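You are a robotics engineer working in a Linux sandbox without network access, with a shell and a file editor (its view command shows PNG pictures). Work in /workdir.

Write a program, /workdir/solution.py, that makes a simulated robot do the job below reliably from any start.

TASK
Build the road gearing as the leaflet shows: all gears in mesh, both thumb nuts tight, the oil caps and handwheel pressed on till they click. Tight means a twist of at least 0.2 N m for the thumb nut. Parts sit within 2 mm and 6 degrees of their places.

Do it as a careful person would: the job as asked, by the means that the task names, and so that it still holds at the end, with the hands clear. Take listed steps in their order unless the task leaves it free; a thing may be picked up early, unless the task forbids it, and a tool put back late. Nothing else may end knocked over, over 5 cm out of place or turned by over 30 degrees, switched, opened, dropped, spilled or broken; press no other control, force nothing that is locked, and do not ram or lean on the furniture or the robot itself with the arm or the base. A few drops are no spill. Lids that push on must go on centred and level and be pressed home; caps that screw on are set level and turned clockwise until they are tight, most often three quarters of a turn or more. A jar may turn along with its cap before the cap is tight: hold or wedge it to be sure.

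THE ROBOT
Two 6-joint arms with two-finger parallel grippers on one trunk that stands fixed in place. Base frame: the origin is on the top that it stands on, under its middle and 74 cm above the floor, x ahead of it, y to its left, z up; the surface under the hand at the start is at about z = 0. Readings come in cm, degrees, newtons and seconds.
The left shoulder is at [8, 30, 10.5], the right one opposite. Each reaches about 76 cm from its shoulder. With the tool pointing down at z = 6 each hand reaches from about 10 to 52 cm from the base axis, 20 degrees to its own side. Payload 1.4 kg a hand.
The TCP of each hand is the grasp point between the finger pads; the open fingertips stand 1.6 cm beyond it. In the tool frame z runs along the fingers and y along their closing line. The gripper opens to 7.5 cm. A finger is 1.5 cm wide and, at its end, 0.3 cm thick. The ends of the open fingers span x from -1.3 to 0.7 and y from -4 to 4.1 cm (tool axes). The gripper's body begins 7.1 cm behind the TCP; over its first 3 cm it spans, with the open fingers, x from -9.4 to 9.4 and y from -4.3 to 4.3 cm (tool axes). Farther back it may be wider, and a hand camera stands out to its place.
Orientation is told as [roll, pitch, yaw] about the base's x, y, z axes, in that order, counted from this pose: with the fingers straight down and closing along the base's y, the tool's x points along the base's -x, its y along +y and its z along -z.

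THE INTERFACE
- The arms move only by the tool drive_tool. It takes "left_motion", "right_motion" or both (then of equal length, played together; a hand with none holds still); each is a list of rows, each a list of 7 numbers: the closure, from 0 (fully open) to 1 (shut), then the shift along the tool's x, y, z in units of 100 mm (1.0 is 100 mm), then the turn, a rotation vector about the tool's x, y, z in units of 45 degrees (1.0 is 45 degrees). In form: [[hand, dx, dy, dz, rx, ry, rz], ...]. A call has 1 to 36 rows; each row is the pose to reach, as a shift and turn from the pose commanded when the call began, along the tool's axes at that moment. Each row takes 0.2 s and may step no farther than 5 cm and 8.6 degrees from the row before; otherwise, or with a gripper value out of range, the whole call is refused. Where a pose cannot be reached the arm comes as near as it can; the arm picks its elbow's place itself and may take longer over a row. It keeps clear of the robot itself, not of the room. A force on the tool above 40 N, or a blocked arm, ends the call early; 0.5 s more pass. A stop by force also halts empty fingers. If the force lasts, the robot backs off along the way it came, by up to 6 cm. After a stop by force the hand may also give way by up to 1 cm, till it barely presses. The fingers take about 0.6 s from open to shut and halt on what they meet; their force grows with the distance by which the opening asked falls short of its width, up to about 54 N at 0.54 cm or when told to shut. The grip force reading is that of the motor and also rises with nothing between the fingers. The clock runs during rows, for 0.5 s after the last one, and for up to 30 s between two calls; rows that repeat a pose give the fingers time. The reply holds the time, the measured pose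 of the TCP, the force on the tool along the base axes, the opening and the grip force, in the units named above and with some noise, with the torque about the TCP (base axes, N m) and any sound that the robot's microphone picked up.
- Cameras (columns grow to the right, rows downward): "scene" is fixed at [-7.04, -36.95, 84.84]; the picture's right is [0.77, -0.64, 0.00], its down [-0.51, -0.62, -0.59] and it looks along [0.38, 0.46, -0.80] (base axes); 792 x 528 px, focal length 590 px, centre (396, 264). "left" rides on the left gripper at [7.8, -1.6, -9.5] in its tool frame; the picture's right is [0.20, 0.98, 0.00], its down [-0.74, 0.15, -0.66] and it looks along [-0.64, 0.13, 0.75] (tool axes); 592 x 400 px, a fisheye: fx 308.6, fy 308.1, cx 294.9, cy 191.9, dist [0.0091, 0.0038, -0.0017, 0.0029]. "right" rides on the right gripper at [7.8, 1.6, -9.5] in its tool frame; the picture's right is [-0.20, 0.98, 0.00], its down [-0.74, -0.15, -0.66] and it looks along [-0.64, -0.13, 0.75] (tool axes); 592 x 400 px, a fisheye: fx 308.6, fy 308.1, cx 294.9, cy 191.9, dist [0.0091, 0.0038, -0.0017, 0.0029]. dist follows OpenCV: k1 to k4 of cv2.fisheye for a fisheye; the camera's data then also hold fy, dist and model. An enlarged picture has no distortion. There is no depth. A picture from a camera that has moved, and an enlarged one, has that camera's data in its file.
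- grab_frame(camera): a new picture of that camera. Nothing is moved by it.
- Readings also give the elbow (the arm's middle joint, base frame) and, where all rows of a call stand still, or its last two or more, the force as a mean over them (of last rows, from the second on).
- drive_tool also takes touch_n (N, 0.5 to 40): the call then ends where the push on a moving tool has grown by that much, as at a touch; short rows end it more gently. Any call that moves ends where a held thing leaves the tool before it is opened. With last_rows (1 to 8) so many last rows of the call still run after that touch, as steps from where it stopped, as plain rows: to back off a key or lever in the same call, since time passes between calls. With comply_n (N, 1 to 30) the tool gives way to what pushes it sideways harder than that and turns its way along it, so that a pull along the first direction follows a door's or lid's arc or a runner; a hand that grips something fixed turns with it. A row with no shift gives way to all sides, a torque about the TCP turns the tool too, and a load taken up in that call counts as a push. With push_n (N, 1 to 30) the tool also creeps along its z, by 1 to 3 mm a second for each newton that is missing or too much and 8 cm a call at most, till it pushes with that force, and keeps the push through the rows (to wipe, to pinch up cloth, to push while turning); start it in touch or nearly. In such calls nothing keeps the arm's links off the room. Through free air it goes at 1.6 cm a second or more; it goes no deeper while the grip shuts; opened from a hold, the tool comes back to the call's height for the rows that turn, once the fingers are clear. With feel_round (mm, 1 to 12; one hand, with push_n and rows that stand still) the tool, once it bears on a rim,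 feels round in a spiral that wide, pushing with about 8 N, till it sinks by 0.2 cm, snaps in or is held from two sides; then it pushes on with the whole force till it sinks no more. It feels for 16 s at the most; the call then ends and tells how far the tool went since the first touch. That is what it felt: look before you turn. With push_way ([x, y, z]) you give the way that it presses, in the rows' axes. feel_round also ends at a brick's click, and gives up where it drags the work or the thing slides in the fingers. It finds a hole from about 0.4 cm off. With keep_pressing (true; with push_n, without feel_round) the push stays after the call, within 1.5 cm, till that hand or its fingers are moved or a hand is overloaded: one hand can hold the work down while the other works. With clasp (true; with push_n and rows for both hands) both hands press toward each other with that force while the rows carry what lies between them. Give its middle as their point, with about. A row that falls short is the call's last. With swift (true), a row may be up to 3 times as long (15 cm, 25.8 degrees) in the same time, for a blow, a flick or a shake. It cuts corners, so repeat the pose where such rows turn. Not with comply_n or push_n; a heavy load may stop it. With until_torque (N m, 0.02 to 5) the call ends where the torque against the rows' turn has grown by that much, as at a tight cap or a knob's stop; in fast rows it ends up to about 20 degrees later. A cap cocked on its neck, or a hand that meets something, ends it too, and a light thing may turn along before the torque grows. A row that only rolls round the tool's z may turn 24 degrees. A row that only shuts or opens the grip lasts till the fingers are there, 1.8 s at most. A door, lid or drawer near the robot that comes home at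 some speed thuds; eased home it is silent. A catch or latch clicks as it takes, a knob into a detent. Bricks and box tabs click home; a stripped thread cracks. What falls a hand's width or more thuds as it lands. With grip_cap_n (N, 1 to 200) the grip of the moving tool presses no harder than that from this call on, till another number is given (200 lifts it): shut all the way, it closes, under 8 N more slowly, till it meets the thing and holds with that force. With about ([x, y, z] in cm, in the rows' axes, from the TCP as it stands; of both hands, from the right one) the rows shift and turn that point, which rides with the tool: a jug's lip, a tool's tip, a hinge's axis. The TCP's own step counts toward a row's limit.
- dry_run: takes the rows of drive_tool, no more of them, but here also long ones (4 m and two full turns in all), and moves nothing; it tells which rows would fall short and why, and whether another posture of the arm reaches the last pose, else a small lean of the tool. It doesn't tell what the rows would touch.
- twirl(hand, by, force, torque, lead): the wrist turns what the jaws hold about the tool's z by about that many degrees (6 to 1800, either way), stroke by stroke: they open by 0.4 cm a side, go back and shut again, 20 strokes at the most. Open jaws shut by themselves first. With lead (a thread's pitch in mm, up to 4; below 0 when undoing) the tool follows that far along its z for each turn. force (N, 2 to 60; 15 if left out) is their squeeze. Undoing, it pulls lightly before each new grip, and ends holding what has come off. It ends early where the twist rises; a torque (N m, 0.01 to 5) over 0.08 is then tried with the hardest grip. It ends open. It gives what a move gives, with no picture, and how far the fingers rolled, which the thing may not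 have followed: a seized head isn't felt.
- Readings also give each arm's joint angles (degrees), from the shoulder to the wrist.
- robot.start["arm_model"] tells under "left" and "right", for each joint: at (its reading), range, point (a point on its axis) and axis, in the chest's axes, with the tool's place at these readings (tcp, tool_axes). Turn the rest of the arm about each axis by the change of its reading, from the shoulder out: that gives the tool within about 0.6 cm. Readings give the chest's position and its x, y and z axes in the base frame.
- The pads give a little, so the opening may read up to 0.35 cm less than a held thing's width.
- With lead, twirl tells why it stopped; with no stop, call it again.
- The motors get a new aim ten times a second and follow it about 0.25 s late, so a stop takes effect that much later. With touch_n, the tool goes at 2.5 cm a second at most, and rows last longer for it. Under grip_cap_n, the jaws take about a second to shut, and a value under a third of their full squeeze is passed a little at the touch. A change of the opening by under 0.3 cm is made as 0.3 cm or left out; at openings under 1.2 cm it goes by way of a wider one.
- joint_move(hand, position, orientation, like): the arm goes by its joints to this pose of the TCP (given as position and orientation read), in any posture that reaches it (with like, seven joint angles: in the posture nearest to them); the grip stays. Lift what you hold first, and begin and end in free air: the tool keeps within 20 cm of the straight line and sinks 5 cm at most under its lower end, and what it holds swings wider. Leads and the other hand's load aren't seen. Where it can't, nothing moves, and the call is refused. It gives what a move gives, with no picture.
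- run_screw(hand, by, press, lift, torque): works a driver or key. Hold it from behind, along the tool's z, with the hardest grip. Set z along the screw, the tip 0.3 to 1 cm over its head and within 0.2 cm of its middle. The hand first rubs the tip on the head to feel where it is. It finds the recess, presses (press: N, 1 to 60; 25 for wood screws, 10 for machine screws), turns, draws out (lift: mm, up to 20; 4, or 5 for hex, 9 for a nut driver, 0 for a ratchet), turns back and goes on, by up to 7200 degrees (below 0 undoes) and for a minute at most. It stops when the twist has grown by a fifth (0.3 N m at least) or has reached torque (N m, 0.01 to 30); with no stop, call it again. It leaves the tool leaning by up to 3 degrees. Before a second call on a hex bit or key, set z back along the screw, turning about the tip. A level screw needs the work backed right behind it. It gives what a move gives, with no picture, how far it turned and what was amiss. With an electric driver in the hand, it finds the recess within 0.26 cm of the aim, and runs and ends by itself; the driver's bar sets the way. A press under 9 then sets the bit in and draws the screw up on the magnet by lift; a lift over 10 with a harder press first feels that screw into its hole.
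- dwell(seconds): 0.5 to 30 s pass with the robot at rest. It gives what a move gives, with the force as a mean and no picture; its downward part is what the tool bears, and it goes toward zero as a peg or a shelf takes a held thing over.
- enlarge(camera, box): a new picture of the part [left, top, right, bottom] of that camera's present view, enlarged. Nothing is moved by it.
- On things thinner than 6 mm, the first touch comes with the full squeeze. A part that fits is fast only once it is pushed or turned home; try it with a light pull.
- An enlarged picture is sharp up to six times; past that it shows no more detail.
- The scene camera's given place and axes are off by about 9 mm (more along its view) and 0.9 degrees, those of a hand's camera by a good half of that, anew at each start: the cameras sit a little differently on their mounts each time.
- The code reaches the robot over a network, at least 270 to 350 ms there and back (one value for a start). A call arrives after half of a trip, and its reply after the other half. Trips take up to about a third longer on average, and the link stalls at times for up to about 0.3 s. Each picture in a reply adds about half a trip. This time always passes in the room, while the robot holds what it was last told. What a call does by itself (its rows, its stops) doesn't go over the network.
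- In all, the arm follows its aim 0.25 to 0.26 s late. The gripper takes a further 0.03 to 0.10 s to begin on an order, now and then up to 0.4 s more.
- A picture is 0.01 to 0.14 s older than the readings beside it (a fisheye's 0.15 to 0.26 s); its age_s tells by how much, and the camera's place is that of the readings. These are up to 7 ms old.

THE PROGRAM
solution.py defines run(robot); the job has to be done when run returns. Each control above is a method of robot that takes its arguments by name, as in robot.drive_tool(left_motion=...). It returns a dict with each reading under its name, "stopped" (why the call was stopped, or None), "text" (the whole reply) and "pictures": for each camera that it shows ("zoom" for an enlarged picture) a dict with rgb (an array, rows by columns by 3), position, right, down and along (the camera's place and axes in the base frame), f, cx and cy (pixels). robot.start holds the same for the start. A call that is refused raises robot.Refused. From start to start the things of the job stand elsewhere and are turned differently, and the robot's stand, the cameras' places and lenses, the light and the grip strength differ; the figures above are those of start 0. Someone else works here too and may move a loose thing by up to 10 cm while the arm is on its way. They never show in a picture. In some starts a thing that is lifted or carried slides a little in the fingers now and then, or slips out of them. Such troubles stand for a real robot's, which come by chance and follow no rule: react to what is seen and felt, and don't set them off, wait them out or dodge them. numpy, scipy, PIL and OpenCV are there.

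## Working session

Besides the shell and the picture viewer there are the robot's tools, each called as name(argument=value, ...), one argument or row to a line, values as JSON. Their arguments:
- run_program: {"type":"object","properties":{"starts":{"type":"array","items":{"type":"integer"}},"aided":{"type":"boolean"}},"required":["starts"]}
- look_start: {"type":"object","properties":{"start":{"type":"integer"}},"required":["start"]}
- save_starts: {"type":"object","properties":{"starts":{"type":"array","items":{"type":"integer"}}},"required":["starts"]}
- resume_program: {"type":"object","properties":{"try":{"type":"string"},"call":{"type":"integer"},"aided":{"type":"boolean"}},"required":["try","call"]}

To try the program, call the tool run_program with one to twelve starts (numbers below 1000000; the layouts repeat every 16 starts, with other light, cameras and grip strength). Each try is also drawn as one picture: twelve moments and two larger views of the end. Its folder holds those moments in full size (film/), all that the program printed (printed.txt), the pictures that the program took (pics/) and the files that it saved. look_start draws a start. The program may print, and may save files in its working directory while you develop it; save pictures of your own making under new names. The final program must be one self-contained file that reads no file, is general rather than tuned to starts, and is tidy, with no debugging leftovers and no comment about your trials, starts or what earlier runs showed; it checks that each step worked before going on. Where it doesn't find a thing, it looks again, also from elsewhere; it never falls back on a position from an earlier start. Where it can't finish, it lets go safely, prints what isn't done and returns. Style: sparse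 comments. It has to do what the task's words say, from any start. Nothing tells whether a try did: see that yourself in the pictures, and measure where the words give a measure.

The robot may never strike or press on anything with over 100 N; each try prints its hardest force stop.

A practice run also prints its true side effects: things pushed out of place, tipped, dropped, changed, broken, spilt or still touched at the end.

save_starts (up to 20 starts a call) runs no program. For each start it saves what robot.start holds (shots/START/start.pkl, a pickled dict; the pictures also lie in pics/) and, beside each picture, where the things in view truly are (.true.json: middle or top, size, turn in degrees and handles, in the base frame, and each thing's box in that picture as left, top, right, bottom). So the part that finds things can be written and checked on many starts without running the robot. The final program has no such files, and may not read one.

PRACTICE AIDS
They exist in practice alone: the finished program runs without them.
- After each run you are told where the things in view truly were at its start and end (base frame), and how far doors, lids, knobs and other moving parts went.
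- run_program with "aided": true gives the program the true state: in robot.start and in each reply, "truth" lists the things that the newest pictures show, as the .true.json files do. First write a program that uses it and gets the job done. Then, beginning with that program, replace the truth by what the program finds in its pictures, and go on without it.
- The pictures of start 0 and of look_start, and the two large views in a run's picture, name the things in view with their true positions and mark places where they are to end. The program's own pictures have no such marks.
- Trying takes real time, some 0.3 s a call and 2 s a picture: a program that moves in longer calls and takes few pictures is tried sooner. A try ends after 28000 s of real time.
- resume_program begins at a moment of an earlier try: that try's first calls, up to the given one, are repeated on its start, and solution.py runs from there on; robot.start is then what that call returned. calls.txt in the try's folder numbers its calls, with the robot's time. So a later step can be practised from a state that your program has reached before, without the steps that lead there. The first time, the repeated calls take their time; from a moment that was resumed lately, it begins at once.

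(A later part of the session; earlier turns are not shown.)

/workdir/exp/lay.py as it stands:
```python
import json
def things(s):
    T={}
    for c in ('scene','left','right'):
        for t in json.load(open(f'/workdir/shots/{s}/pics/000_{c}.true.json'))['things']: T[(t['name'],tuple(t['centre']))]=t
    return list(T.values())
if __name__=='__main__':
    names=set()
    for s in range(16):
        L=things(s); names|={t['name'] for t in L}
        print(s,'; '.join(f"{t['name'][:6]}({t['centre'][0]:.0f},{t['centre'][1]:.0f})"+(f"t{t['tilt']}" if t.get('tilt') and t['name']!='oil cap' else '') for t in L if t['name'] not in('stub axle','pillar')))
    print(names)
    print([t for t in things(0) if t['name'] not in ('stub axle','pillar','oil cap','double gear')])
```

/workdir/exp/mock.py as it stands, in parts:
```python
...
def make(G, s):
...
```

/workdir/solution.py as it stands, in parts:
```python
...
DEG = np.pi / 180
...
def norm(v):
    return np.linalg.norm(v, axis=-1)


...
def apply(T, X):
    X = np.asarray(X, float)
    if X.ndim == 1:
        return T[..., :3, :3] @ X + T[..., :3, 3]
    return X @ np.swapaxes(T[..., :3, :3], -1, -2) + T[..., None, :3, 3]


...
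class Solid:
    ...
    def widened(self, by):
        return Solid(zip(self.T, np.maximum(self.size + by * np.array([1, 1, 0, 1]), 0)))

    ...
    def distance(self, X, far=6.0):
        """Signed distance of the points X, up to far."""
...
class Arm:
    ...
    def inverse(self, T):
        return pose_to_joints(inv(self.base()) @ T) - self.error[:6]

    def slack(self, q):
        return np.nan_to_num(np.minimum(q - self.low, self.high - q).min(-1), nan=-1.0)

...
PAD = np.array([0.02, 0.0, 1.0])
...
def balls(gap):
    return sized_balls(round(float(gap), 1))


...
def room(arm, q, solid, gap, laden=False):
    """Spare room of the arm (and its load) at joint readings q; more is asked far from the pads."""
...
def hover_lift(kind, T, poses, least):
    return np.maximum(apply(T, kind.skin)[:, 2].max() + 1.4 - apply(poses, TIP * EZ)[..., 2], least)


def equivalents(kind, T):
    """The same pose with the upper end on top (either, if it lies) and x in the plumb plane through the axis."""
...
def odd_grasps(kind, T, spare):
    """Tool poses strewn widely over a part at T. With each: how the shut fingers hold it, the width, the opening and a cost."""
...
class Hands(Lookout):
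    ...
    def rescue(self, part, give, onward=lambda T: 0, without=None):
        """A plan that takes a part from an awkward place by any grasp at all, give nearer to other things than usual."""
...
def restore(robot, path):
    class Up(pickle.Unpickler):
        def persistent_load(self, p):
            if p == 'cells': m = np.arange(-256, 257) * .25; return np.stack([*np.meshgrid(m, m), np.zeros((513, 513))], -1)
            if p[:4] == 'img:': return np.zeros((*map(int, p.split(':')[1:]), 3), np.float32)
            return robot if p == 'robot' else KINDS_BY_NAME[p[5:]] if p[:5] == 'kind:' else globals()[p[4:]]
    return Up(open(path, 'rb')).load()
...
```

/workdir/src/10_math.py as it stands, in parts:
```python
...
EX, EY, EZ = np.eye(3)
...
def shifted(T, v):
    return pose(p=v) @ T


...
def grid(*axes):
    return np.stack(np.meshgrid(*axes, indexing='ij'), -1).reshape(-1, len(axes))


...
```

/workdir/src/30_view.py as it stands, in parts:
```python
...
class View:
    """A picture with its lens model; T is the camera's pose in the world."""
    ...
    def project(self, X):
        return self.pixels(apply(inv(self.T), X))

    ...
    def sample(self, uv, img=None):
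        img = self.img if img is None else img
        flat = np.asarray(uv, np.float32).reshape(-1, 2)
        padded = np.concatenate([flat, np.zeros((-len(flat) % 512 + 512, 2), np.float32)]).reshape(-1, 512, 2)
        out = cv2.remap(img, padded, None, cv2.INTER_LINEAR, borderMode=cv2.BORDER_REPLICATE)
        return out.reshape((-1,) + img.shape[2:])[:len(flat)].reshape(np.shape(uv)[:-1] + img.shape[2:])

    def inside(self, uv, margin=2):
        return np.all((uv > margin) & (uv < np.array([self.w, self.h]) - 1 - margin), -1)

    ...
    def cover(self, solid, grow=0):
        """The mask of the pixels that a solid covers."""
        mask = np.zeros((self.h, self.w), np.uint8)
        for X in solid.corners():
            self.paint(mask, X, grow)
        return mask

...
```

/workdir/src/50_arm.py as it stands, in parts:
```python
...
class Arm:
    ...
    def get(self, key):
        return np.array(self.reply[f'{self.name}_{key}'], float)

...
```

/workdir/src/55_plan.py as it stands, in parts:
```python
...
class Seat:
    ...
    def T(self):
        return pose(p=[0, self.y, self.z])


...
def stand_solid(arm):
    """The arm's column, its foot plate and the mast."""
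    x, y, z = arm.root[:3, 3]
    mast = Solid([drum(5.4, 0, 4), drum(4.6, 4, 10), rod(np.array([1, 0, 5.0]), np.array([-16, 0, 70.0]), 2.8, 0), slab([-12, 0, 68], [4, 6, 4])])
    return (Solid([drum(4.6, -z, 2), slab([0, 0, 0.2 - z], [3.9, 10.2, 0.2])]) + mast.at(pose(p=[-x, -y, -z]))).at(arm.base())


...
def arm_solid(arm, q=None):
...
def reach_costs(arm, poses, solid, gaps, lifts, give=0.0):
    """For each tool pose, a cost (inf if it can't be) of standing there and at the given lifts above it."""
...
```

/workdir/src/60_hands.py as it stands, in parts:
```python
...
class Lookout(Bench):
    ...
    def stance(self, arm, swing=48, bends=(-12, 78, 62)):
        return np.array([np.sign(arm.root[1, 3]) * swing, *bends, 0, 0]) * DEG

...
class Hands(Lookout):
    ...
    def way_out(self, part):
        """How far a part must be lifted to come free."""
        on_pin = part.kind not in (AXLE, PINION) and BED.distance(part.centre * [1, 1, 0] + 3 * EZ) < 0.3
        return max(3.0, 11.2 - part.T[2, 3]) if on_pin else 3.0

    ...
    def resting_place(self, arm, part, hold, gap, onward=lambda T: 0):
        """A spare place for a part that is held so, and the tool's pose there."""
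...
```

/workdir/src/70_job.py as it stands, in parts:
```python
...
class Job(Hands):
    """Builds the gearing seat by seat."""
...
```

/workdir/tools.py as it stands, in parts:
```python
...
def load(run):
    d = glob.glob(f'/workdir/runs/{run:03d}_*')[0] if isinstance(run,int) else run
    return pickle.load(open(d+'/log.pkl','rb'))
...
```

```bash
cd /workdir && cat exp/np1.py; cat > exp/np2.py <<'EOF'
import sys,os; from mock import make
G=globals(); os.chdir('/tmp'); exec(compile(open('/workdir/solution.py').read(),'/workdir/solution.py','exec'),G)
np.set_printoptions(precision=2, suppress=True, linewidth=170)
S=int(sys.argv[1]); job=restore(make(G,S),f'/tmp/noplan_{S}.pkl')
part=[p for p in job.parts if not p.seat][0]; kind=part.kind; T=equivalents(kind,part.T)[0]
for give in (0,.15,.3):
    poses, holds, widths, openings, costs = odd_grasps(kind, T, 0.7 - give)
    lift, solid = hover_lift(kind, T, poses, 2), job.solid(part).widened(-give)
    for arm in job.arms:
        q=arm.inverse(poses); ok=arm.slack(q)>3.5*DEG
        sp=np.array([room(arm,q[k][None],solid,openings[k])[0] for k in np.flatnonzero(ok)])
        print(give,arm.name,len(poses),ok.sum(),np.sort(sp)[-5:])
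        for k in np.flatnonzero(ok)[np.argsort(-sp)[:3]]:
            hand=balls(openings[k]); need = hand[:, 3] + 0.08 + 0.07 * norm(hand[:, :3] - PAD); P=apply(poses[k],hand[:,:3]); d=solid.distance(P)-need
            print('   ',poses[k,:3,2],poses[k,:3,1],openings[k],hand[d.argmin()],P[d.argmin()])
EOF
./py exp/np2.py 10
```

```text
import sys,os
os.makedirs('/tmp/mk',exist_ok=True); os.chdir('/tmp/mk')
exec(compile(open('/workdir/solution.py').read(),'/workdir/solution.py','exec'))
np.set_printoptions(precision=2, suppress=True, linewidth=170)
rng=np.random.default_rng(0)
for S in map(int,sys.argv[1:]):
    job=restore(None,f'/tmp/noplan_{S}.pkl'); seat=next(s for s in job.seats if not s.done)
    for p in job.loose(seat.kind):
        so=job.solid(p); N=30000; k=p.kind
        print('==',S,k.name,p.centre,p.T[:3,2],[(o.kind.name,o.centre.round(1)) for o in job.parts if o is not p and norm(o.centre-p.centre)<7])
        pitch=rng.uniform(-60,45,N)*DEG; roll=rng.uniform(-20,20,N)*DEG; back=rng.uniform(0,.6,N)
        if lies(k,p.T): yaw=heading(p.T[:3,2])+np.pi*rng.integers(2,size=N); c=apply(p.T,1.25*EZ)
        else: yaw=rng.uniform(-np.pi,np.pi,N); c=apply(p.T,k.grips[0]*EZ); roll*=.3
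        R=spin(EZ,yaw)@spin(EX,roll)@spin(EY,pitch)@DOWN
        P=pose(R,c-(R@(PAD+back[:,None]*EZ)[...,None])[...,0]); w=k.width(k.grips[0])+.6
        for a in job.arms:
            q=a.inverse(P); ok=a.slack(q)>3*DEG
            if not ok.any(): print('  ',a.name,'out of reach'); continue
            i=np.flatnonzero(ok); own=self_room(a,q[i]); r=room(a,q[i],so,w); m=np.minimum(own,r)
            print('  ',a.name,'reach',ok.sum(),'own>0',(own>0).sum(),'room>0',(r>0).sum(),'both',(m>0).sum())
            for j in np.argsort(-m)[:2]: print('       yaw,pitch,roll',np.array([wrap(yaw[i[j]]),pitch[i[j]],roll[i[j]]])/DEG,'back %.2f room %.2f own %.1f'%(back[i[j]],r[j],own[j]),'q',q[i[j]]/DEG)
0 left 12000 4525 [-0.26 -0.25 -0.25 -0.23 -0.23]
    [-0.16 -0.2  -0.97] [ 0.96 -0.27 -0.1 ] 2.8 [-1.1   1.63  0.5   0.23] [  4.63 -19.18   1.86]
    [-0.15 -0.21 -0.97] [ 0.96 -0.27 -0.09] 2.8 [-1.1   1.63  0.5   0.23] [  4.61 -19.18   1.86]
    [ 0.05 -0.21 -0.98] [ 0.28  0.94 -0.19] 2.4 [-0.75 -1.39  1.    0.19] [  3.52 -19.27   1.65]
0 right 12000 7231 [-0.27 -0.27 -0.26 -0.26 -0.25]
    [ 0.05 -0.21 -0.98] [ 0.28  0.94 -0.19] 2.4 [-0.75 -1.39  1.    0.19] [  3.52 -19.27   1.65]
    [ 0.01  0.43 -0.9 ] [-0.95  0.27  0.12] 2.8 [ 0.35 -1.68  0.    0.28] [  4.69 -19.16   1.77]
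    [ 0.07 -0.31 -0.95] [ 0.26  0.92 -0.28] 2.4 [ 0.3   1.53 -0.6   0.33] [  3.31 -15.82   2.21]
0.15 left 12000 4525 [-0.06 -0.06 -0.05 -0.05 -0.05]
    [-0.08 -0.19 -0.98] [ 0.06  0.98 -0.19] 2.4 [0.35 1.48 0.   0.28] [  2.94 -16.09   1.91]
    [ 0.06 -0.19 -0.98] [ 0.07  0.98 -0.19] 2.4 [-1.1  -1.43  0.5   0.23] [  4.27 -19.15   1.97]
    [ 0.11 -0.18 -0.98] [ 0.12  0.98 -0.17] 2.4 [-1.1  -1.43  0.5   0.23] [  4.15 -19.19   2.17]
0.15 right 12000 7231 [-0.06 -0.06 -0.05 -0.05 -0.05]
    [-0.08 -0.19 -0.98] [ 0.06  0.98 -0.19] 2.4 [0.35 1.48 0.   0.28] [  2.94 -16.09   1.91]
    [ 0.06 -0.19 -0.98] [ 0.07  0.98 -0.19] 2.4 [-1.1  -1.43  0.5   0.23] [  4.27 -19.15   1.97]
    [ 0.11 -0.18 -0.98] [ 0.12  0.98 -0.17] 2.4 [-1.1  -1.43  0.5   0.23] [  4.15 -19.19   2.17]
0.3 left 12000 4525 [0.11 0.11 0.14 0.15 0.16]
    [-0.09 -0.21 -0.97] [ 0.11  0.97 -0.22] 2.2 [-0.44  1.25  1.45  0.15] [  3.74 -16.69   0.49]
    [-0.15 -0.2  -0.97] [ 0.13  0.97 -0.22] 2.2 [-1.1  -1.33  0.5   0.23] [  4.15 -19.11   1.91]
    [ 0.11 -0.18 -0.98] [ 0.12  0.98 -0.17] 2.2 [-0.6  3.2 -7.9  1.4] [  3.32 -13.08   9.53]
0.3 right 12000 7231 [0.11 0.11 0.14 0.15 0.16]
    [-0.09 -0.21 -0.97] [ 0.11  0.97 -0.22] 2.2 [-0.44  1.25  1.45  0.15] [  3.74 -16.69   0.49]
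    [-0.15 -0.2  -0.97] [ 0.13  0.97 -0.22] 2.2 [-1.1  -1.33  0.5   0.23] [  4.15 -19.11   1.91]
    [ 0.11 -0.18 -0.98] [ 0.12  0.98 -0.17] 2.2 [-0.6  3.2 -7.9  1.4] [  3.32 -13.08   9.53]
```

```bash
cd /workdir && ls shots/10 shots/10/pics runs/016_start10; cat exp/scn.py; cat tools.py
```

```text
runs/016_start10:
calls.txt
film
film.png
log.txt
pics
printed.txt
scene.pkl
solution.py

shots/10:
pics
start.pkl

shots/10/pics:
000_left.json
000_left.png
000_left.true.json
000_right.json
000_right.png
000_right.true.json
000_scene.json
000_scene.png
000_scene.true.json
import pickle, cv2, numpy as np
from lay import things
STARTS=(0,1,2,3,4,5,6,7,10,11,14,15)
def un(p): return dict(p,rgb=cv2.imdecode(p['rgb'],1))
class Scene:
    def __init__(self,s):
        D=pickle.load(open(f'/workdir/runs/016_start{s}/scene.pkl','rb')); d=D['views'][0]; self.Q=d['Q']
        self.start=dict(D['start'],pictures={c:un(p) for c,p in D['first'].items()}); self.whole=un(d['whole'])
        self.big=cv2.resize(self.whole['rgb'],None,fx=6,fy=6,interpolation=cv2.INTER_CUBIC)
        for (l,t,r,b),p in d['tiles']: self.big[6*t:6*b,6*l:6*r]=un(p)['rgb']
        T={}
        for t in things(s)+d['reply']['truth']+D['start']['truth']: T[t['name'],round(t['centre'][0]),round(t['centre'][1])]=t
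        self.truth=list(T.values()); self.calls=0
    def grab_frame(self,camera): return dict(pictures={'scene':self.whole})
    def enlarge(self,camera,box):
        l,t,r,b=box; k=min(792/(r-l),528/(b-t),99); w=self.whole; self.calls+=1
        im=cv2.resize(self.big[6*t:6*b,6*l:6*r],(round(k*(r-l)),round(k*(b-t))),interpolation=cv2.INTER_AREA if k<6 else cv2.INTER_CUBIC)
        return dict(pictures={'zoom':dict(w,rgb=im,f=w['f']*k,cx=(w['cx']-l)*k,cy=(w['cy']-t)*k)})
import pickle, cv2, numpy as np, glob
def load(run):
    d = glob.glob(f'/workdir/runs/{run:03d}_*')[0] if isinstance(run,int) else run
    return pickle.load(open(d+'/log.pkl','rb'))
def sheet(ims, cols, name, size=None, labels=None):
    if size: ims=[cv2.resize(i,size,interpolation=cv2.INTER_AREA) for i in ims]
    h=max(i.shape[0] for i in ims); w=max(i.shape[1] for i in ims)
    rows=(len(ims)+cols-1)//cols
    out=np.zeros((rows*h,cols*w,3),np.uint8)
    for k,i in enumerate(ims):
        y,x=k//cols*h,k%cols*w
        out[y:y+i.shape[0],x:x+i.shape[1]]=i
        if labels is not None: cv2.putText(out,str(labels[k]),(x+4,y+16),0,.5,(255,255,0),1,cv2.LINE_AA)
    cv2.imwrite(f'/workdir/v/{name}.png',out[...,::-1])
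```

```bash
cd /workdir && cat >> exp/np2.py <<'EOF'
for arm in job.arms:
    for L in ((0.,),(0.,lift),(0.,lift,lift/2)):
        c=reach_costs(arm,poses,solid,openings,L,.3); print(arm.name,len(L),(c<np.inf).sum())
    for k in np.flatnonzero(reach_costs(arm,poses,solid,openings,(0.,),.3)<np.inf)[:6]:
        for f in (.5,1):
            hand=balls(openings[k]); need = hand[:, 3] + 0.08 + 0.07 * norm(hand[:, :3] - PAD); P=apply(shifted(poses[k],f*lift[k]*EZ),hand[:,:3]); d=solid.distance(P)-need
            print('   ',f,lift[k],poses[k,:3,2],poses[k,:3,1],openings[k],d.min(),hand[d.argmin()],P[d.argmin()])
    k=c.argmin(); print(job.resting_place(arm,part,holds[k],widths[k]))
EOF
./py exp/np2.py 10 | tail -42
```

```text
left 3 57
    0.5 2.443144600341815 [-0.15 -0.21 -0.97] [ 0.96 -0.27 -0.09] 2.6 0.4978219204481755 [-0.6 -3.2 -7.9  1.4] [  1.35 -15.63  11.5 ]
    1 2.443144600341815 [-0.15 -0.21 -0.97] [ 0.96 -0.27 -0.09] 2.6 1.0225685528707107 [ -4.4   0.  -17.    3.6] [  4.81 -18.18  22.16]
    0.5 2.431475827520572 [-0.15 -0.2  -0.97] [ 0.13  0.97 -0.22] 2.2 0.32284305511927675 [-0.44 -1.25  1.45  0.15] [  3.37 -19.11   2.27]
    1 2.431475827520572 [-0.15 -0.2  -0.97] [ 0.13  0.97 -0.22] 2.2 1.0225685528707107 [ -4.4   0.  -17.    3.6] [ 10.16 -14.84  20.61]
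    0.5 2.5648294215774836 [ 0.06 -0.19 -0.98] [ 0.07  0.98 -0.19] 2.4 0.21978719640770916 [-0.44 -1.35  1.45  0.15] [  3.67 -19.21   2.26]
    1 2.5648294215774836 [ 0.06 -0.19 -0.98] [ 0.07  0.98 -0.19] 2.4 1.0225685528707107 [ -4.4   0.  -17.    3.6] [  6.68 -14.62  21.65]
    0.5 2.405808814014925 [ 0.11 -0.18 -0.98] [ 0.12  0.98 -0.17] 2.2 0.2483378582533513 [-0.6  3.2 -7.9  1.4] [  3.32 -13.08  10.74]
    1 2.405808814014925 [ 0.11 -0.18 -0.98] [ 0.12  0.98 -0.17] 2.2 0.830459945731989 [-0.6  3.2 -7.9  1.4] [  3.32 -13.08  11.94]
    0.5 2.430656942336509 [-0.07 -0.29 -0.96] [ 0.17  0.94 -0.29] 2.2 0.3793472450873859 [-0.44 -1.25  1.45  0.15] [  3.48 -19.12   2.4 ]
    1 2.430656942336509 [-0.07 -0.29 -0.96] [ 0.17  0.94 -0.29] 2.2 1.0225685528707107 [ -4.4   0.  -17.    3.6] [  8.82 -13.37  20.83]
    0.5 2.5893569832196075 [-0.23 -0.15 -0.96] [ 0.02  0.99 -0.16] 2.4 0.17581869770089154 [-0.44 -1.35  1.45  0.15] [  3.35 -19.2    2.08]
    1 2.5893569832196075 [-0.23 -0.15 -0.96] [ 0.02  0.99 -0.16] 2.4 1.0225685528707107 [ -4.4   0.  -17.    3.6] [ 11.43 -15.31  20.04]
(array([[ -0.  ,   0.87,  -0.5 , -15.46],
       [ -0.  ,  -0.5 ,  -0.87,  -0.06],
       [ -1.  ,   0.  ,   0.  ,   0.85],
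       [  0.  ,   0.  ,   0.  ,   1.  ]]), array([[ -0.85,   0.52,  -0.08, -15.87],
       [  0.5 ,   0.85,   0.16,  -1.23],
       [  0.15,   0.09,  -0.98,   2.2 ],
       [  0.  ,   0.  ,   0.  ,   1.  ]]))
right 1 44
right 2 43
right 3 43
    0.5 2.431475827520572 [-0.15 -0.2  -0.97] [ 0.13  0.97 -0.22] 2.2 0.32284305511927675 [-0.44 -1.25  1.45  0.15] [  3.37 -19.11   2.27]
    1 2.431475827520572 [-0.15 -0.2  -0.97] [ 0.13  0.97 -0.22] 2.2 1.0225685528707107 [ -4.4   0.  -17.    3.6] [ 10.16 -14.84  20.61]
    0.5 2.5648294215774836 [ 0.06 -0.19 -0.98] [ 0.07  0.98 -0.19] 2.4 0.21978719640770916 [-0.44 -1.35  1.45  0.15] [  3.67 -19.21   2.26]
    1 2.5648294215774836 [ 0.06 -0.19 -0.98] [ 0.07  0.98 -0.19] 2.4 1.0225685528707107 [ -4.4   0.  -17.    3.6] [  6.68 -14.62  21.65]
    0.5 2.405808814014925 [ 0.11 -0.18 -0.98] [ 0.12  0.98 -0.17] 2.2 0.2483378582533513 [-0.6  3.2 -7.9  1.4] [  3.32 -13.08  10.74]
    1 2.405808814014925 [ 0.11 -0.18 -0.98] [ 0.12  0.98 -0.17] 2.2 0.830459945731989 [-0.6  3.2 -7.9  1.4] [  3.32 -13.08  11.94]
    0.5 2.430656942336509 [-0.07 -0.29 -0.96] [ 0.17  0.94 -0.29] 2.2 0.3793472450873859 [-0.44 -1.25  1.45  0.15] [  3.48 -19.12   2.4 ]
    1 2.430656942336509 [-0.07 -0.29 -0.96] [ 0.17  0.94 -0.29] 2.2 1.0225685528707107 [ -4.4   0.  -17.    3.6] [  8.82 -13.37  20.83]
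    0.5 2.5893569832196075 [-0.23 -0.15 -0.96] [ 0.02  0.99 -0.16] 2.4 0.17581869770089154 [-0.44 -1.35  1.45  0.15] [  3.35 -19.2    2.08]
    1 2.5893569832196075 [-0.23 -0.15 -0.96] [ 0.02  0.99 -0.16] 2.4 1.0225685528707107 [ -4.4   0.  -17.    3.6] [ 11.43 -15.31  20.04]
    0.5 2.413910675279383 [-0.34 -0.21 -0.92] [ 0.12  0.96 -0.27] 2.2 0.3318666618964679 [-0.44 -1.25  1.45  0.15] [  3.19 -19.09   2.25]
    1 2.413910675279383 [-0.34 -0.21 -0.92] [ 0.12  0.96 -0.27] 2.2 1.0225685528707107 [ -4.4   0.  -17.    3.6] [ 13.23 -14.73  18.88]
(array([[ -0.  ,   0.87,  -0.5 , -12.46],
       [ -0.  ,  -0.5 ,  -0.87,  -9.06],
       [ -1.  ,   0.  ,   0.  ,   0.85],
       [  0.  ,   0.  ,   0.  ,   1.  ]]), array([[ -0.5 ,  -0.87,  -0.07, -12.93],
       [ -0.87,   0.5 ,  -0.03,  -9.99],
       [  0.06,   0.04,  -1.  ,   2.18],
       [  0.  ,   0.  ,   0.  ,   1.  ]]))
```

```bash
cd /workdir && cat > exp/np3.py <<'EOF'
import sys,os; from mock import make
G=globals(); os.chdir('/tmp'); exec(compile(open('/workdir/solution.py').read(),'/workdir/solution.py','exec'),G)
np.set_printoptions(precision=2, suppress=True, linewidth=170)
S=int(sys.argv[1]); job=restore(make(G,S),f'/tmp/noplan_{S}.pkl')
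print([(p.kind.name,p.centre) for p in job.parts if not p.seat])
part=[p for p in job.parts if not p.seat][0]
for give in (0,.15,.3): print(give, job.rescue(part,give) is not None, job.rescue(part,give,lambda T:np.inf) is not None)
EOF
./py exp/np3.py 10; ls -la /tmp/noplan_10.pkl; tail -5 /tmp/mock_10.txt | cut -c1-300
```

```text
[('oil cap', array([  3.2 , -17.85,   0.9 ]))]
0 False False
0.15 False False
0.3 False False
-rw-r--r-- 1 agent agent 773005 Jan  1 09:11 /tmp/noplan_10.pkl
  lean 4 [0.03, 0.03, -0.44] [-0.5, 0.4, 0.1] True
  placed [0.0, 0.0, 0.0] tilt 0.0 0.6
WHY oil cap [3.2, -17.85, 0.9] axis [-0.96, 0.28, 0.0] takes [] puts [('left', [-78, -72, -66, -60, -54, -48, -42, -36, -30, -24, -18, -12, -6, 0, 6, 12, 18, 24, 30, 36, 42, 48]), ('right', [-78, -72, -66, -60, -54, -48, -42, -36, -30, -24, -18, -12, -6, 0, 6, 12, 18, 24, 30, 36, 42, 48])]
TROUBLE there is no way to take the oil cap  ['advance:2105']
EXIT search oil cap
```

```bash
cd /workdir && cat >> exp/np3.py <<'EOF'
kind=part.kind; T=equivalents(kind,part.T)[0]; give=.3
poses, holds, widths, openings, costs = odd_grasps(kind, T, 0.7 - give)
print(job.way_out(part))
lift, solid = hover_lift(kind, T, poses, job.way_out(part) - 1), job.solid(part, None).widened(-give)
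for arm in job.arms:
    cost = costs + 2 * reach_costs(arm, poses, solid, openings, (0.0, lift, lift / 2), give)
    k=cost.argmin(); print(cost[k], poses[k], widths[k], openings[k], holds[k], job.resting_place(arm, part, holds[k], widths[k]))
EOF
./py exp/np3.py 10
```

```text
[('oil cap', array([  3.2 , -17.85,   0.9 ]))]
0 False False
0.15 False False
0.3 False False
3.0
3.818809083803823 [[ -0.98   0.13   0.12   3.1 ]
 [  0.12   0.99  -0.12 -17.7 ]
 [ -0.13  -0.1   -0.99   2.01]
 [  0.     0.     0.     1.  ]] 1.7 2.2 [[ 0.13  0.01  0.99 -1.04]
 [ 0.1  -1.   -0.   -0.  ]
 [ 0.99  0.1  -0.13  1.26]
 [ 0.    0.    0.    1.  ]] (None, None)
3.818809083803823 [[ -0.98   0.13   0.12   3.1 ]
 [  0.12   0.99  -0.12 -17.7 ]
 [ -0.13  -0.1   -0.99   2.01]
 [  0.     0.     0.     1.  ]] 1.7 2.2 [[ 0.13  0.01  0.99 -1.04]
 [ 0.1  -1.   -0.   -0.  ]
 [ 0.99  0.1  -0.13  1.26]
 [ 0.    0.    0.    1.  ]] (None, None)
```

```bash
cd /workdir && cat > exp/s8.py <<'EOF'
from dev import *
from mock import make
G=globals()
for s in range(16):
    R=make(G,s); job=Job(R); y0={5:4.4}.get(s,-.6 if s in(4,6,9,11,14,15) else 9.4)
    view=View(R.start['pictures']['scene']); B=grid(np.linspace(-12.5,12.5,13),np.linspace(-6,6,7),[2])+[33,y0-25.4,0]; Bed=grid(np.linspace(-4.5,4.5,5),np.linspace(-15,15,11),[2.6])+[25.5,y0,0]
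    P=grid(np.arange(2, 58, 2), np.arange(-46, 48, 2), [1]); print(s,view.T[:3,3].round(), 'inside',view.inside(view.project(B)).mean().round(2))
    for arm in job.arms:
        st=[job.stance(arm,sw,b) for b in ((-12, 78, 62), (12, 52, 65)) for sw in (48, 22, 70, 90, 115)]
        M=[view.cover(arm_solid(arm,q)+stand_solid(arm),.8*6) for q in st]; uv=view.project(P)
        h=np.array([view.sample(uv,m)[view.inside(uv)].mean() for m in M]); b=np.array([view.sample(view.project(B),m).mean() for m in M]); bd=np.array([view.sample(view.project(Bed),m).mean() for m in M])
        if b.max()>0 or bd.max()>0: k=np.argmin(h+.003*np.arange(10)); print('   ',arm.name,k,'block',(100*b).round().astype(int),'bed',(100*bd).round().astype(int),'all',(100*h).round().astype(int))
EOF
./py exp/s8.py
```

```text
0 [ -7. -37.  85.] inside 1.0
    right 9 block [46 68 42 47 64 27 54 14  8  4] bed [ 2  0 16 25 25  0  0  0  0  0] all [31 31 27 24 21 20 25 14 10  9]
1 [ -3.  -7. 108.] inside 1.0
2 [-14.  10. 105.] inside 1.0
    left 9 block [0 0 0 0 0 0 0 0 0 0] bed [0 0 2 7 9 0 0 0 0 0] all [15 16 16 17 18 13 15 12 12 12]
3 [-14.  -8. 105.] inside 1.0
4 [-7. 43. 94.] inside 1.0
    left 9 block [0 0 0 0 0 0 0 0 0 0] bed [16 20 24 40 55  7 18  0  0  0] all [33 33 28 23 20 24 27 16 12 10]
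5 [-24. -85. 101.] inside 1.0
    right 9 block [47 21 66 98 30 46 31 80 97 29] bed [ 84  84  91 100 100  75  71  73  76  78] all [60 52 67 63 40 43 37 49 48 32]
6 [-11.  49.  96.] inside 1.0
    left 9 block [0 0 0 0 0 0 0 0 0 0] bed [42 36 56 67 69 18 31 15  9  4] all [39 36 36 32 25 29 28 25 19 15]
7 [-13. -44.  78.] inside 1.0
    right 9 block [100 100 100 100  93  92  92  91  79  65] bed [55 38 64 62 47  0  2  0  0  0] all [48 44 49 48 40 32 31 29 25 20]
8 [  4. -12. 106.] inside 1.0
9 [  5.  18. 105.] inside 1.0
10 [  0. -75.  47.] inside 1.0
    right 1 block [  0   0  22 100   0   2   2  33 100   0] bed [  5   4  65 100  18  82  85  71 100   4] all [ 43  32  81 100  36  44  44  59 100  32]
11 [-8. 48. 89.] inside 1.0
    left 9 block [0 0 0 0 0 0 0 0 0 0] bed [45 45 60 78 78 27 36 18 13  7] all [41 39 39 31 24 30 30 23 16 13]
12 [ 3. -9. 99.] inside 1.0
13 [-21. -42.  76.] inside 1.0
    right 6 block [100 100 100 100 100  52  58  54  60  80] bed [51 40 47 31 11  0  0  0  0  0] all [49 43 50 51 52 34 31 36 36 35]
14 [-14.  63. 109.] inside 1.0
    left 9 block [0 0 0 0 0 0 0 0 0 0] bed [53 55 62 67 71 36 45 31 22 13] all [43 38 38 32 23 31 30 28 21 15]
15 [ 0. 50. 87.] inside 1.0
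    left 9 block [0 0 0 0 0 0 0 0 0 0] bed [38 55 22 29 55 29 44 15  5  0] all [40 41 29 22 20 29 34 17 12 10]
```

```bash
cd /workdir && ./lg 017_start2 15 130 170
```

```text
CHECKPOINT 15 call 573 t 1306.3 real 1386
#184   look [0.5] [-0.01, -0.46, 0.36]
#185   look [0.62] [0.28, -0.14, 0.1]
#186   look [0.54] [-0.36, -0.43, -0.2]
MOUNT oil cap 3.04 left cost 4.89 from [-8.82, -32.84, 1.21] to [0.0, 3.04, 8.73] slant [30.37, 60.0] t 1325.6
#187   look [0.58] [0.0, 0.06, 0.3]
  descent [-0.05, 0.11, 0.02] F [0.2, -0.6, 0.2]
  gap 1.55 of 1.7 force 31.3 [-0.2, -1.2, 0.7]
  bridge 98 0.51
  sight [0.09, -0.03, 0.05] [0.18, 0.16, -0.31]
#188 #189   hold 0.67 foot [-0.28, 0.01, 0.26] turn [-0.05, -1.95, -0.09]
  at [[-0.02, -0.03, 1.03]]
  lower [0.16, 0.1, 0.18] F [-0.8, -0.9, 2.0] M [0.01, 0.05, 0.04]
  bridge 60 0.36
  sight [0.07, -0.08, -0.02] [-0.34, 0.06, 0.05]
#190 #191   placed [-0.06, 0.04, -0.88] tilt 1.23 0.31
  bridge 174 0.69
  sight [-0.03, 0.03, -0.08] [0.01, 0.13, 0.03]
#192 #193   placed [-0.08, -0.02, -0.38] tilt 1.67 0.28
TROUBLE the oil cap is not in its place  ['advance:2094', 'insert:2127', 'confirm:2160']
MOUNT oil cap 3.04 right cost 5.66 from [24.27, -23.73, 0.95] to [0.0, 3.04, 8.73] slant [35.87, 54.0] t 1369.2
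#194   look [0.61] [-0.16, -0.18, -0.34]
  descent [0.1, 0.1, 0.16] F [0.7, -0.2, -0.2]
  gap 1.55 of 1.7 force 31.2 [-1.1, 0.5, 1.4]
  bridge 108 0.49
  sight [-0.06, 0.05, -0.14] [0.18, -0.06, -0.12]
#195 #196   hold 0.66 foot [-0.27, 0.0, 0.29] turn [0.05, -6.59, 0.08]
  at [[0.0, 0.01, 0.95]]
  lower [0.16, 0.14, 0.33] F [0.5, -0.7, 1.2] M [-0.06, 0.05, -0.01]
  lower [0.24, 0.18, 0.33] F [-0.5, -1.5, 0.8] M [-0.02, -0.03, -0.02]
  lower [0.23, 0.22, 0.32] F [-1.4, -0.2, 3.1] M [0.03, 0.01, -0.01]
  lower [0.17, 0.22, 0.35] F [0.5, 1.0, 1.4] M [0.01, -0.02, 0.03]
  lower [0.11, 0.27, 0.35] F [-0.2, 1.0, 2.3] M [-0.02, 0.02, 0.01]
  lower [0.28, 0.16, 0.32] F [-0.4, 0.5, 2.0] M [-0.05, -0.02, -0.02]
  lower [0.07, 0.13, -0.07] F [-1.4, 0.6, 1.2] M [-0.06, 0.05, 0.0]
  bridge 124 0.53
  sight [-0.07, 0.06, -0.08] [0.24, -0.05, -0.1]
#197 #198   placed [-0.04, 0.1, 0.06] tilt 0.8 0.66
PRESS oil cap left 1.79 t 1457.7
  bridge 169 0.59
  sight [0.03, 0.08, -0.05] [0.04, -0.15, -0.24]
#199   lean 4 [0.11, -0.05, -0.12] [0.8, -0.1, 6.5] False
  lean 8 [0.09, -0.1, -0.14] [0.5, -0.3, 9.3] False
  lean 12 [0.16, -0.02, -0.19] [1.2, 0.1, 13.2] False
   HEARD snap call 648
  lean 16 [0.09, -0.09, -0.28] [-0.6, 1.1, 16.5] True
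  bridge 124 0.57
  sight [0.0, 0.09, -0.05] [0.07, -0.18, -0.16]
#200 #201   placed [0.02, -0.01, -0.18] tilt 0.65 0.71
CHECKPOINT 16 call 653 t 1492.6 real 1670
MOUNT oil cap -2.05 right cost 5.97 from [8.55, -38.64, 0.65] to [0.0, -2.05, 8.73] slant [35.6, 54.0] t 1492.6
#202   look [0.62] [0.27, 0.16, -0.08]
  descent [-0.05, -0.01, -0.08] F [-1.0, 0.8, 0.5]
  gap 1.55 of 1.7 force 29.8 [0.4, 0.0, -0.2]
  bridge 77 0.43
  sight [0.0, 0.1, -0.18] [0.14, -0.01, -0.17]
#203 #204   hold 0.64 foot [-0.06, 0.01, 0.15] turn [-0.14, -6.45, -0.21]
  at [[0.03, -0.06, 0.82]]
  lower [0.07, 0.13, 0.27] F [-1.0, 0.4, 2.0] M [0.0, 0.06, 0.0]
  bridge 76 0.54
  sight [0.11, 0.21, -0.09] [-0.02, 0.15, -0.23]
#205 #206   placed [-0.14, 0.02, -0.5] tilt 0.33 0.52
  bridge 128 0.55
  sight [-0.05, 0.05, -0.15] [0.25, -0.1, -0.01]
#207 #208   placed [-0.26, -0.15, 0.35] tilt 2.47 0.31
TROUBLE the oil cap is not in its place  ['advance:2094', 'insert:2127', 'confirm:2160']
MOUNT oil cap -2.05 left cost 1.2 from [-0.3, -2.2, 10.17] to [0.0, -2.05, 8.73] slant [14.47, 12.0] t 1539.4
#209   look [0.53] [-0.28, 0.03, -0.04]
  descent [0.1, -0.09, 0.12] F [0.0, -0.5, 1.6]
  gap 1.58 of 1.7 force 28.5 [-0.7, 0.2, -0.3]
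  bridge 63 0.49
  sight [0.03, -0.02, -0.14] [-0.03, -0.03, -0.04]
#210 #211   hold 0.57 foot [-0.78, 0.07, 0.42] turn [-2.36, -18.13, 0.15]
  at [[0.01, 0.03, 0.95]]
  lower [0.02, -0.05, 0.03] F [0.6, -0.8, 2.3] M [0.05, 0.0, 0.02]
TROUBLE the left arm is at its limit  ['advance:2094', 'insert:2126', 'let_go:1995', 'move:958', 'trace:953']
MOUNT oil cap -2.05 left cost 1.14 from [0.0, -2.05, 9.82] to [0.0, -2.05, 8.73] slant [12.0, 12.0] t 1578.0
#212   look [0.7] [0.02, -0.03, -0.02]
  descent [-0.01, 0.01, -0.05] F [1.0, 0.0, 0.9]
  gap 1.55 of 1.7 force 31.1 [0.2, -1.1, 1.3]
  bridge 151 0.52
  sight [0.08, 0.0, -0.11] [0.03, -0.03, 0.04]
#213 #214   hold 0.57 foot [-0.04, 0.0, -0.01] turn [-0.86, 0.92, 0.19]
  at [[0.08, -0.01, 1.06]]
  stopped: touch 6 [0.9, 0.8, 0.0]
  lower [-0.1, -0.11, 0.07] F [0.9, 0.8, 0.0] M [0.02, 0.0, -0.01]
  bridge 144 0.52
  sight [0.03, 0.1, -0.11] [0.09, -0.11, -0.18]
#215 #216   placed [-0.03, 0.04, 0.07] tilt 0.32 0.67
PRESS oil cap left 1.92 t 1605.8
  bridge 138 0.59
  sight [0.01, 0.08, -0.02] [0.0, -0.08, -0.21]
#217   lean 4 [-0.03, 0.08, -0.14] [0.2, -0.6, 5.3] False
  lean 8 [0.01, 0.1, -0.13] [-0.6, -0.5, 9.3] False
  lean 12 [-0.03, 0.11, -0.17] [-0.1, -0.1, 10.5] False
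   HEARD snap call 727
  lean 16 [-0.05, 0.04, -0.29] [-1.3, 0.9, 15.1] True
  bridge 119 0.59
  sight [0.0, 0.09, 0.06] [-0.04, 0.0, -0.2]
#218 #219   placed [0.0, -0.01, -0.21] tilt 0.96 0.7
CHECKPOINT 17 call 732 t 1632.5 real 1848
  found oil cap [6.56, -1.45, 0.85] 0.76
  found None [7.5, -1.5, 0.0] 0.55
#226   look [0.57] [-0.1, -0.02, 0.05]
RESCUE 0.15 oil cap opening 2.8 width 1.7
RELAY oil cap -7.15 left cost 6.16 from [6.46, -1.47, 0.9] to [-12.46, -7.94, 0.85] slant [15.7, 15.58] t 1652.2
#227   look [0.53] [-0.06, -0.08, -0.02]
  descent [0.11, 0.07, 0.06] F [0.7, -0.2, 0.5]
  gap 1.8 of 1.7 force 28.1 [0.6, 0.1, 0.6]
#228   hold 0.21 foot [-0.1, -0.01, -0.03] turn [-0.11, 0.1, 0.42]
  stopped: touch 5 [1.1, -2.1, 0.2]
  lower [-0.05, 0.03, 0.34] F [1.1, -2.1, 0.2] M [0.03, 0.01, 0.01]
  lower [0.0, 0.04, 0.28] F [0.5, -1.4, 4.4] M [-0.02, -0.03, 0.03]
#229   look [0.53] [0.14, -0.1, 0.25]
MOUNT oil cap -7.15 left cost 5.33 from [-12.86, -7.06, 1.1] to [0.0, -7.15, 8.73] slant [42.17, 48.0] t 1684.3
#230   look [0.59] [0.0, -0.17, -0.03]
  descent [-0.03, 0.01, -0.01] F [-0.8, 1.9, 5.1]
  gap 1.55 of 1.7 force 31.0 [-0.5, 0.3, 1.2]
  bridge 78 0.57
  sight [0.11, 0.0, -0.15] [0.08, 0.05, -0.02]
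#231 #232   hold 0.57 foot [-0.13, -0.05, 0.11] turn [-0.14, -5.13, -0.17]
  at [[-0.06, -0.12, 1.03]]
  stopped: touch 7 [-0.2, -0.5, 0.3]
  lower [0.08, -0.22, 0.54] F [-0.2, -0.5, 0.3] M [0.05, 0.0, -0.01]
  lower [0.09, -0.18, 0.48] F [-3.3, 0.5, 2.8] M [0.03, 0.03, 0.03]
  lower [0.11, -0.21, 0.41] F [-4.6, -0.8, 4.9] M [0.01, 0.01, 0.03]
  lower [0.09, -0.17, 0.3] F [-1.3, 0.2, 2.9] M [-0.01, 0.1, 0.01]
  bridge 85 0.52
  sight [0.05, -0.08, -0.03] [-0.09, 0.06, 0.04]
#233 #234   placed [0.12, -0.09, -0.46] tilt 2.92 0.63
```

```bash
cd /workdir && cat exp/z1.py; python3 - <<'EOF'
import json,glob
for s in (0,2):
  for t in (lambda d: d if isinstance(d,list) else d.get('things',d))(json.load(open(f'/workdir/shots/{s}/pics/000_scene.true.json'))):
    if 'cap' in t['name'] or 'nut' in t['name']: print(t)
EOF
./py exp/z1.py runs/017_start2 "185 187 194 202 189 196 214 216" 1.6 400
```

```text
import sys
from dev import *
def crop(d, half=1.6, size=640, T=None, dots=True):
    v=view_of(d); kind=KINDS_BY_NAME[d['kind']]; T=d['fit'] if T is None else T
    c=apply(T,kind.middle); uv=v.project(c); r=half*v.scale(c); z=size/(2*r)
    M=np.array([[z,0,size/2-z*uv[0]],[0,z,size/2-z*uv[1]]])
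    im=cv2.warpAffine(np.clip(v.img,0,255).astype(np.uint8),M,(size,size),flags=cv2.INTER_CUBIC)
    if dots:
        for u in v.project(apply(T,outline_of(kind,v)(T).X)): cv2.circle(im,tuple(int(x*8) for x in M@[*u,1]),10,(0,255,255),-1,cv2.LINE_AA,3)
    return im
if __name__=='__main__':
    L=load('/workdir/runs/'+sys.argv[1]); ids=[int(x) for x in sys.argv[2].split()]
    sheet([crop(L[i],float(sys.argv[3]) if len(sys.argv)>3 else 1.6,int(sys.argv[4]) if len(sys.argv)>4 else 520) for i in ids],3,'a',None,[str(i) for i in ids])
{'name': 'thumb nut', 'centre': [45.6, 12.7, 0.7], 'size': [2.8, 2.8, 1.4], 'yaw': 88.0, 'tilt': 0, 'foot_top_z': [0.0, 1.4], 'box': [434, 216, 449, 231]}
{'name': 'thumb nut', 'centre': [42.0, 2.5, 0.7], 'size': [2.8, 2.8, 1.4], 'yaw': -104.0, 'tilt': 0, 'foot_top_z': [0.0, 1.4], 'box': [458, 260, 474, 276]}
{'name': 'oil cap', 'centre': [16.7, -10.7, 0.9], 'size': [1.7, 1.7, 2.2], 'yaw': -137.0, 'tilt': 90, 'foot_top_z': [0.0, 1.7], 'box': [398, 404, 410, 420]}
{'name': 'oil cap', 'centre': [12.7, -21.2, 0.9], 'size': [1.7, 1.7, 2.2], 'yaw': 28.0, 'tilt': 90, 'foot_top_z': [0.0, 1.7], 'box': [423, 477, 437, 494]}
{'name': 'thumb nut', 'centre': [13.1, 7.4, 0.7], 'size': [2.8, 2.8, 1.4], 'yaw': -59.0, 'tilt': 0, 'foot_top_z': [0.0, 1.4], 'box': [403, 313, 420, 331]}
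{'name': 'thumb nut', 'centre': [4.4, 8.0, 0.7], 'size': [2.8, 2.8, 1.4], 'yaw': 102.0, 'tilt': 0, 'foot_top_z': [0.0, 1.4], 'box': [399, 367, 417, 385]}
{'name': 'oil cap', 'centre': [34.4, -28.8, 0.9], 'size': [1.7, 1.7, 2.2], 'yaw': 65.0, 'tilt': 90, 'foot_top_z': [0.0, 1.7], 'box': [613, 198, 626, 209]}
{'name': 'oil cap', 'centre': [49.6, -14.2, 0.9], 'size': [1.7, 1.7, 2.2], 'yaw': 4.0, 'tilt': 90, 'foot_top_z': [0.0, 1.7], 'box': [525, 120, 535, 133]}Traceback (most recent call last):
  File "/workdir/exp/z1.py", line 12, in <module>
    L=load('/workdir/runs/'+sys.argv[1]); ids=[int(x) for x in sys.argv[2].split()]
  File "/workdir/tools.py", line 4, in load
    return pickle.load(open(d+'/log.pkl','rb'))
                       ~~~~^^^^^^^^^^^^^^^^^^^
FileNotFoundError: [Errno 2] No such file or directory: '/workdir/runs/runs/017_start2/log.pkl'
```

```bash
cd /workdir && ./py exp/z1.py 017_start2 "185 187 194 189 196 214" 1.6 480
```

```text
(no output)
```

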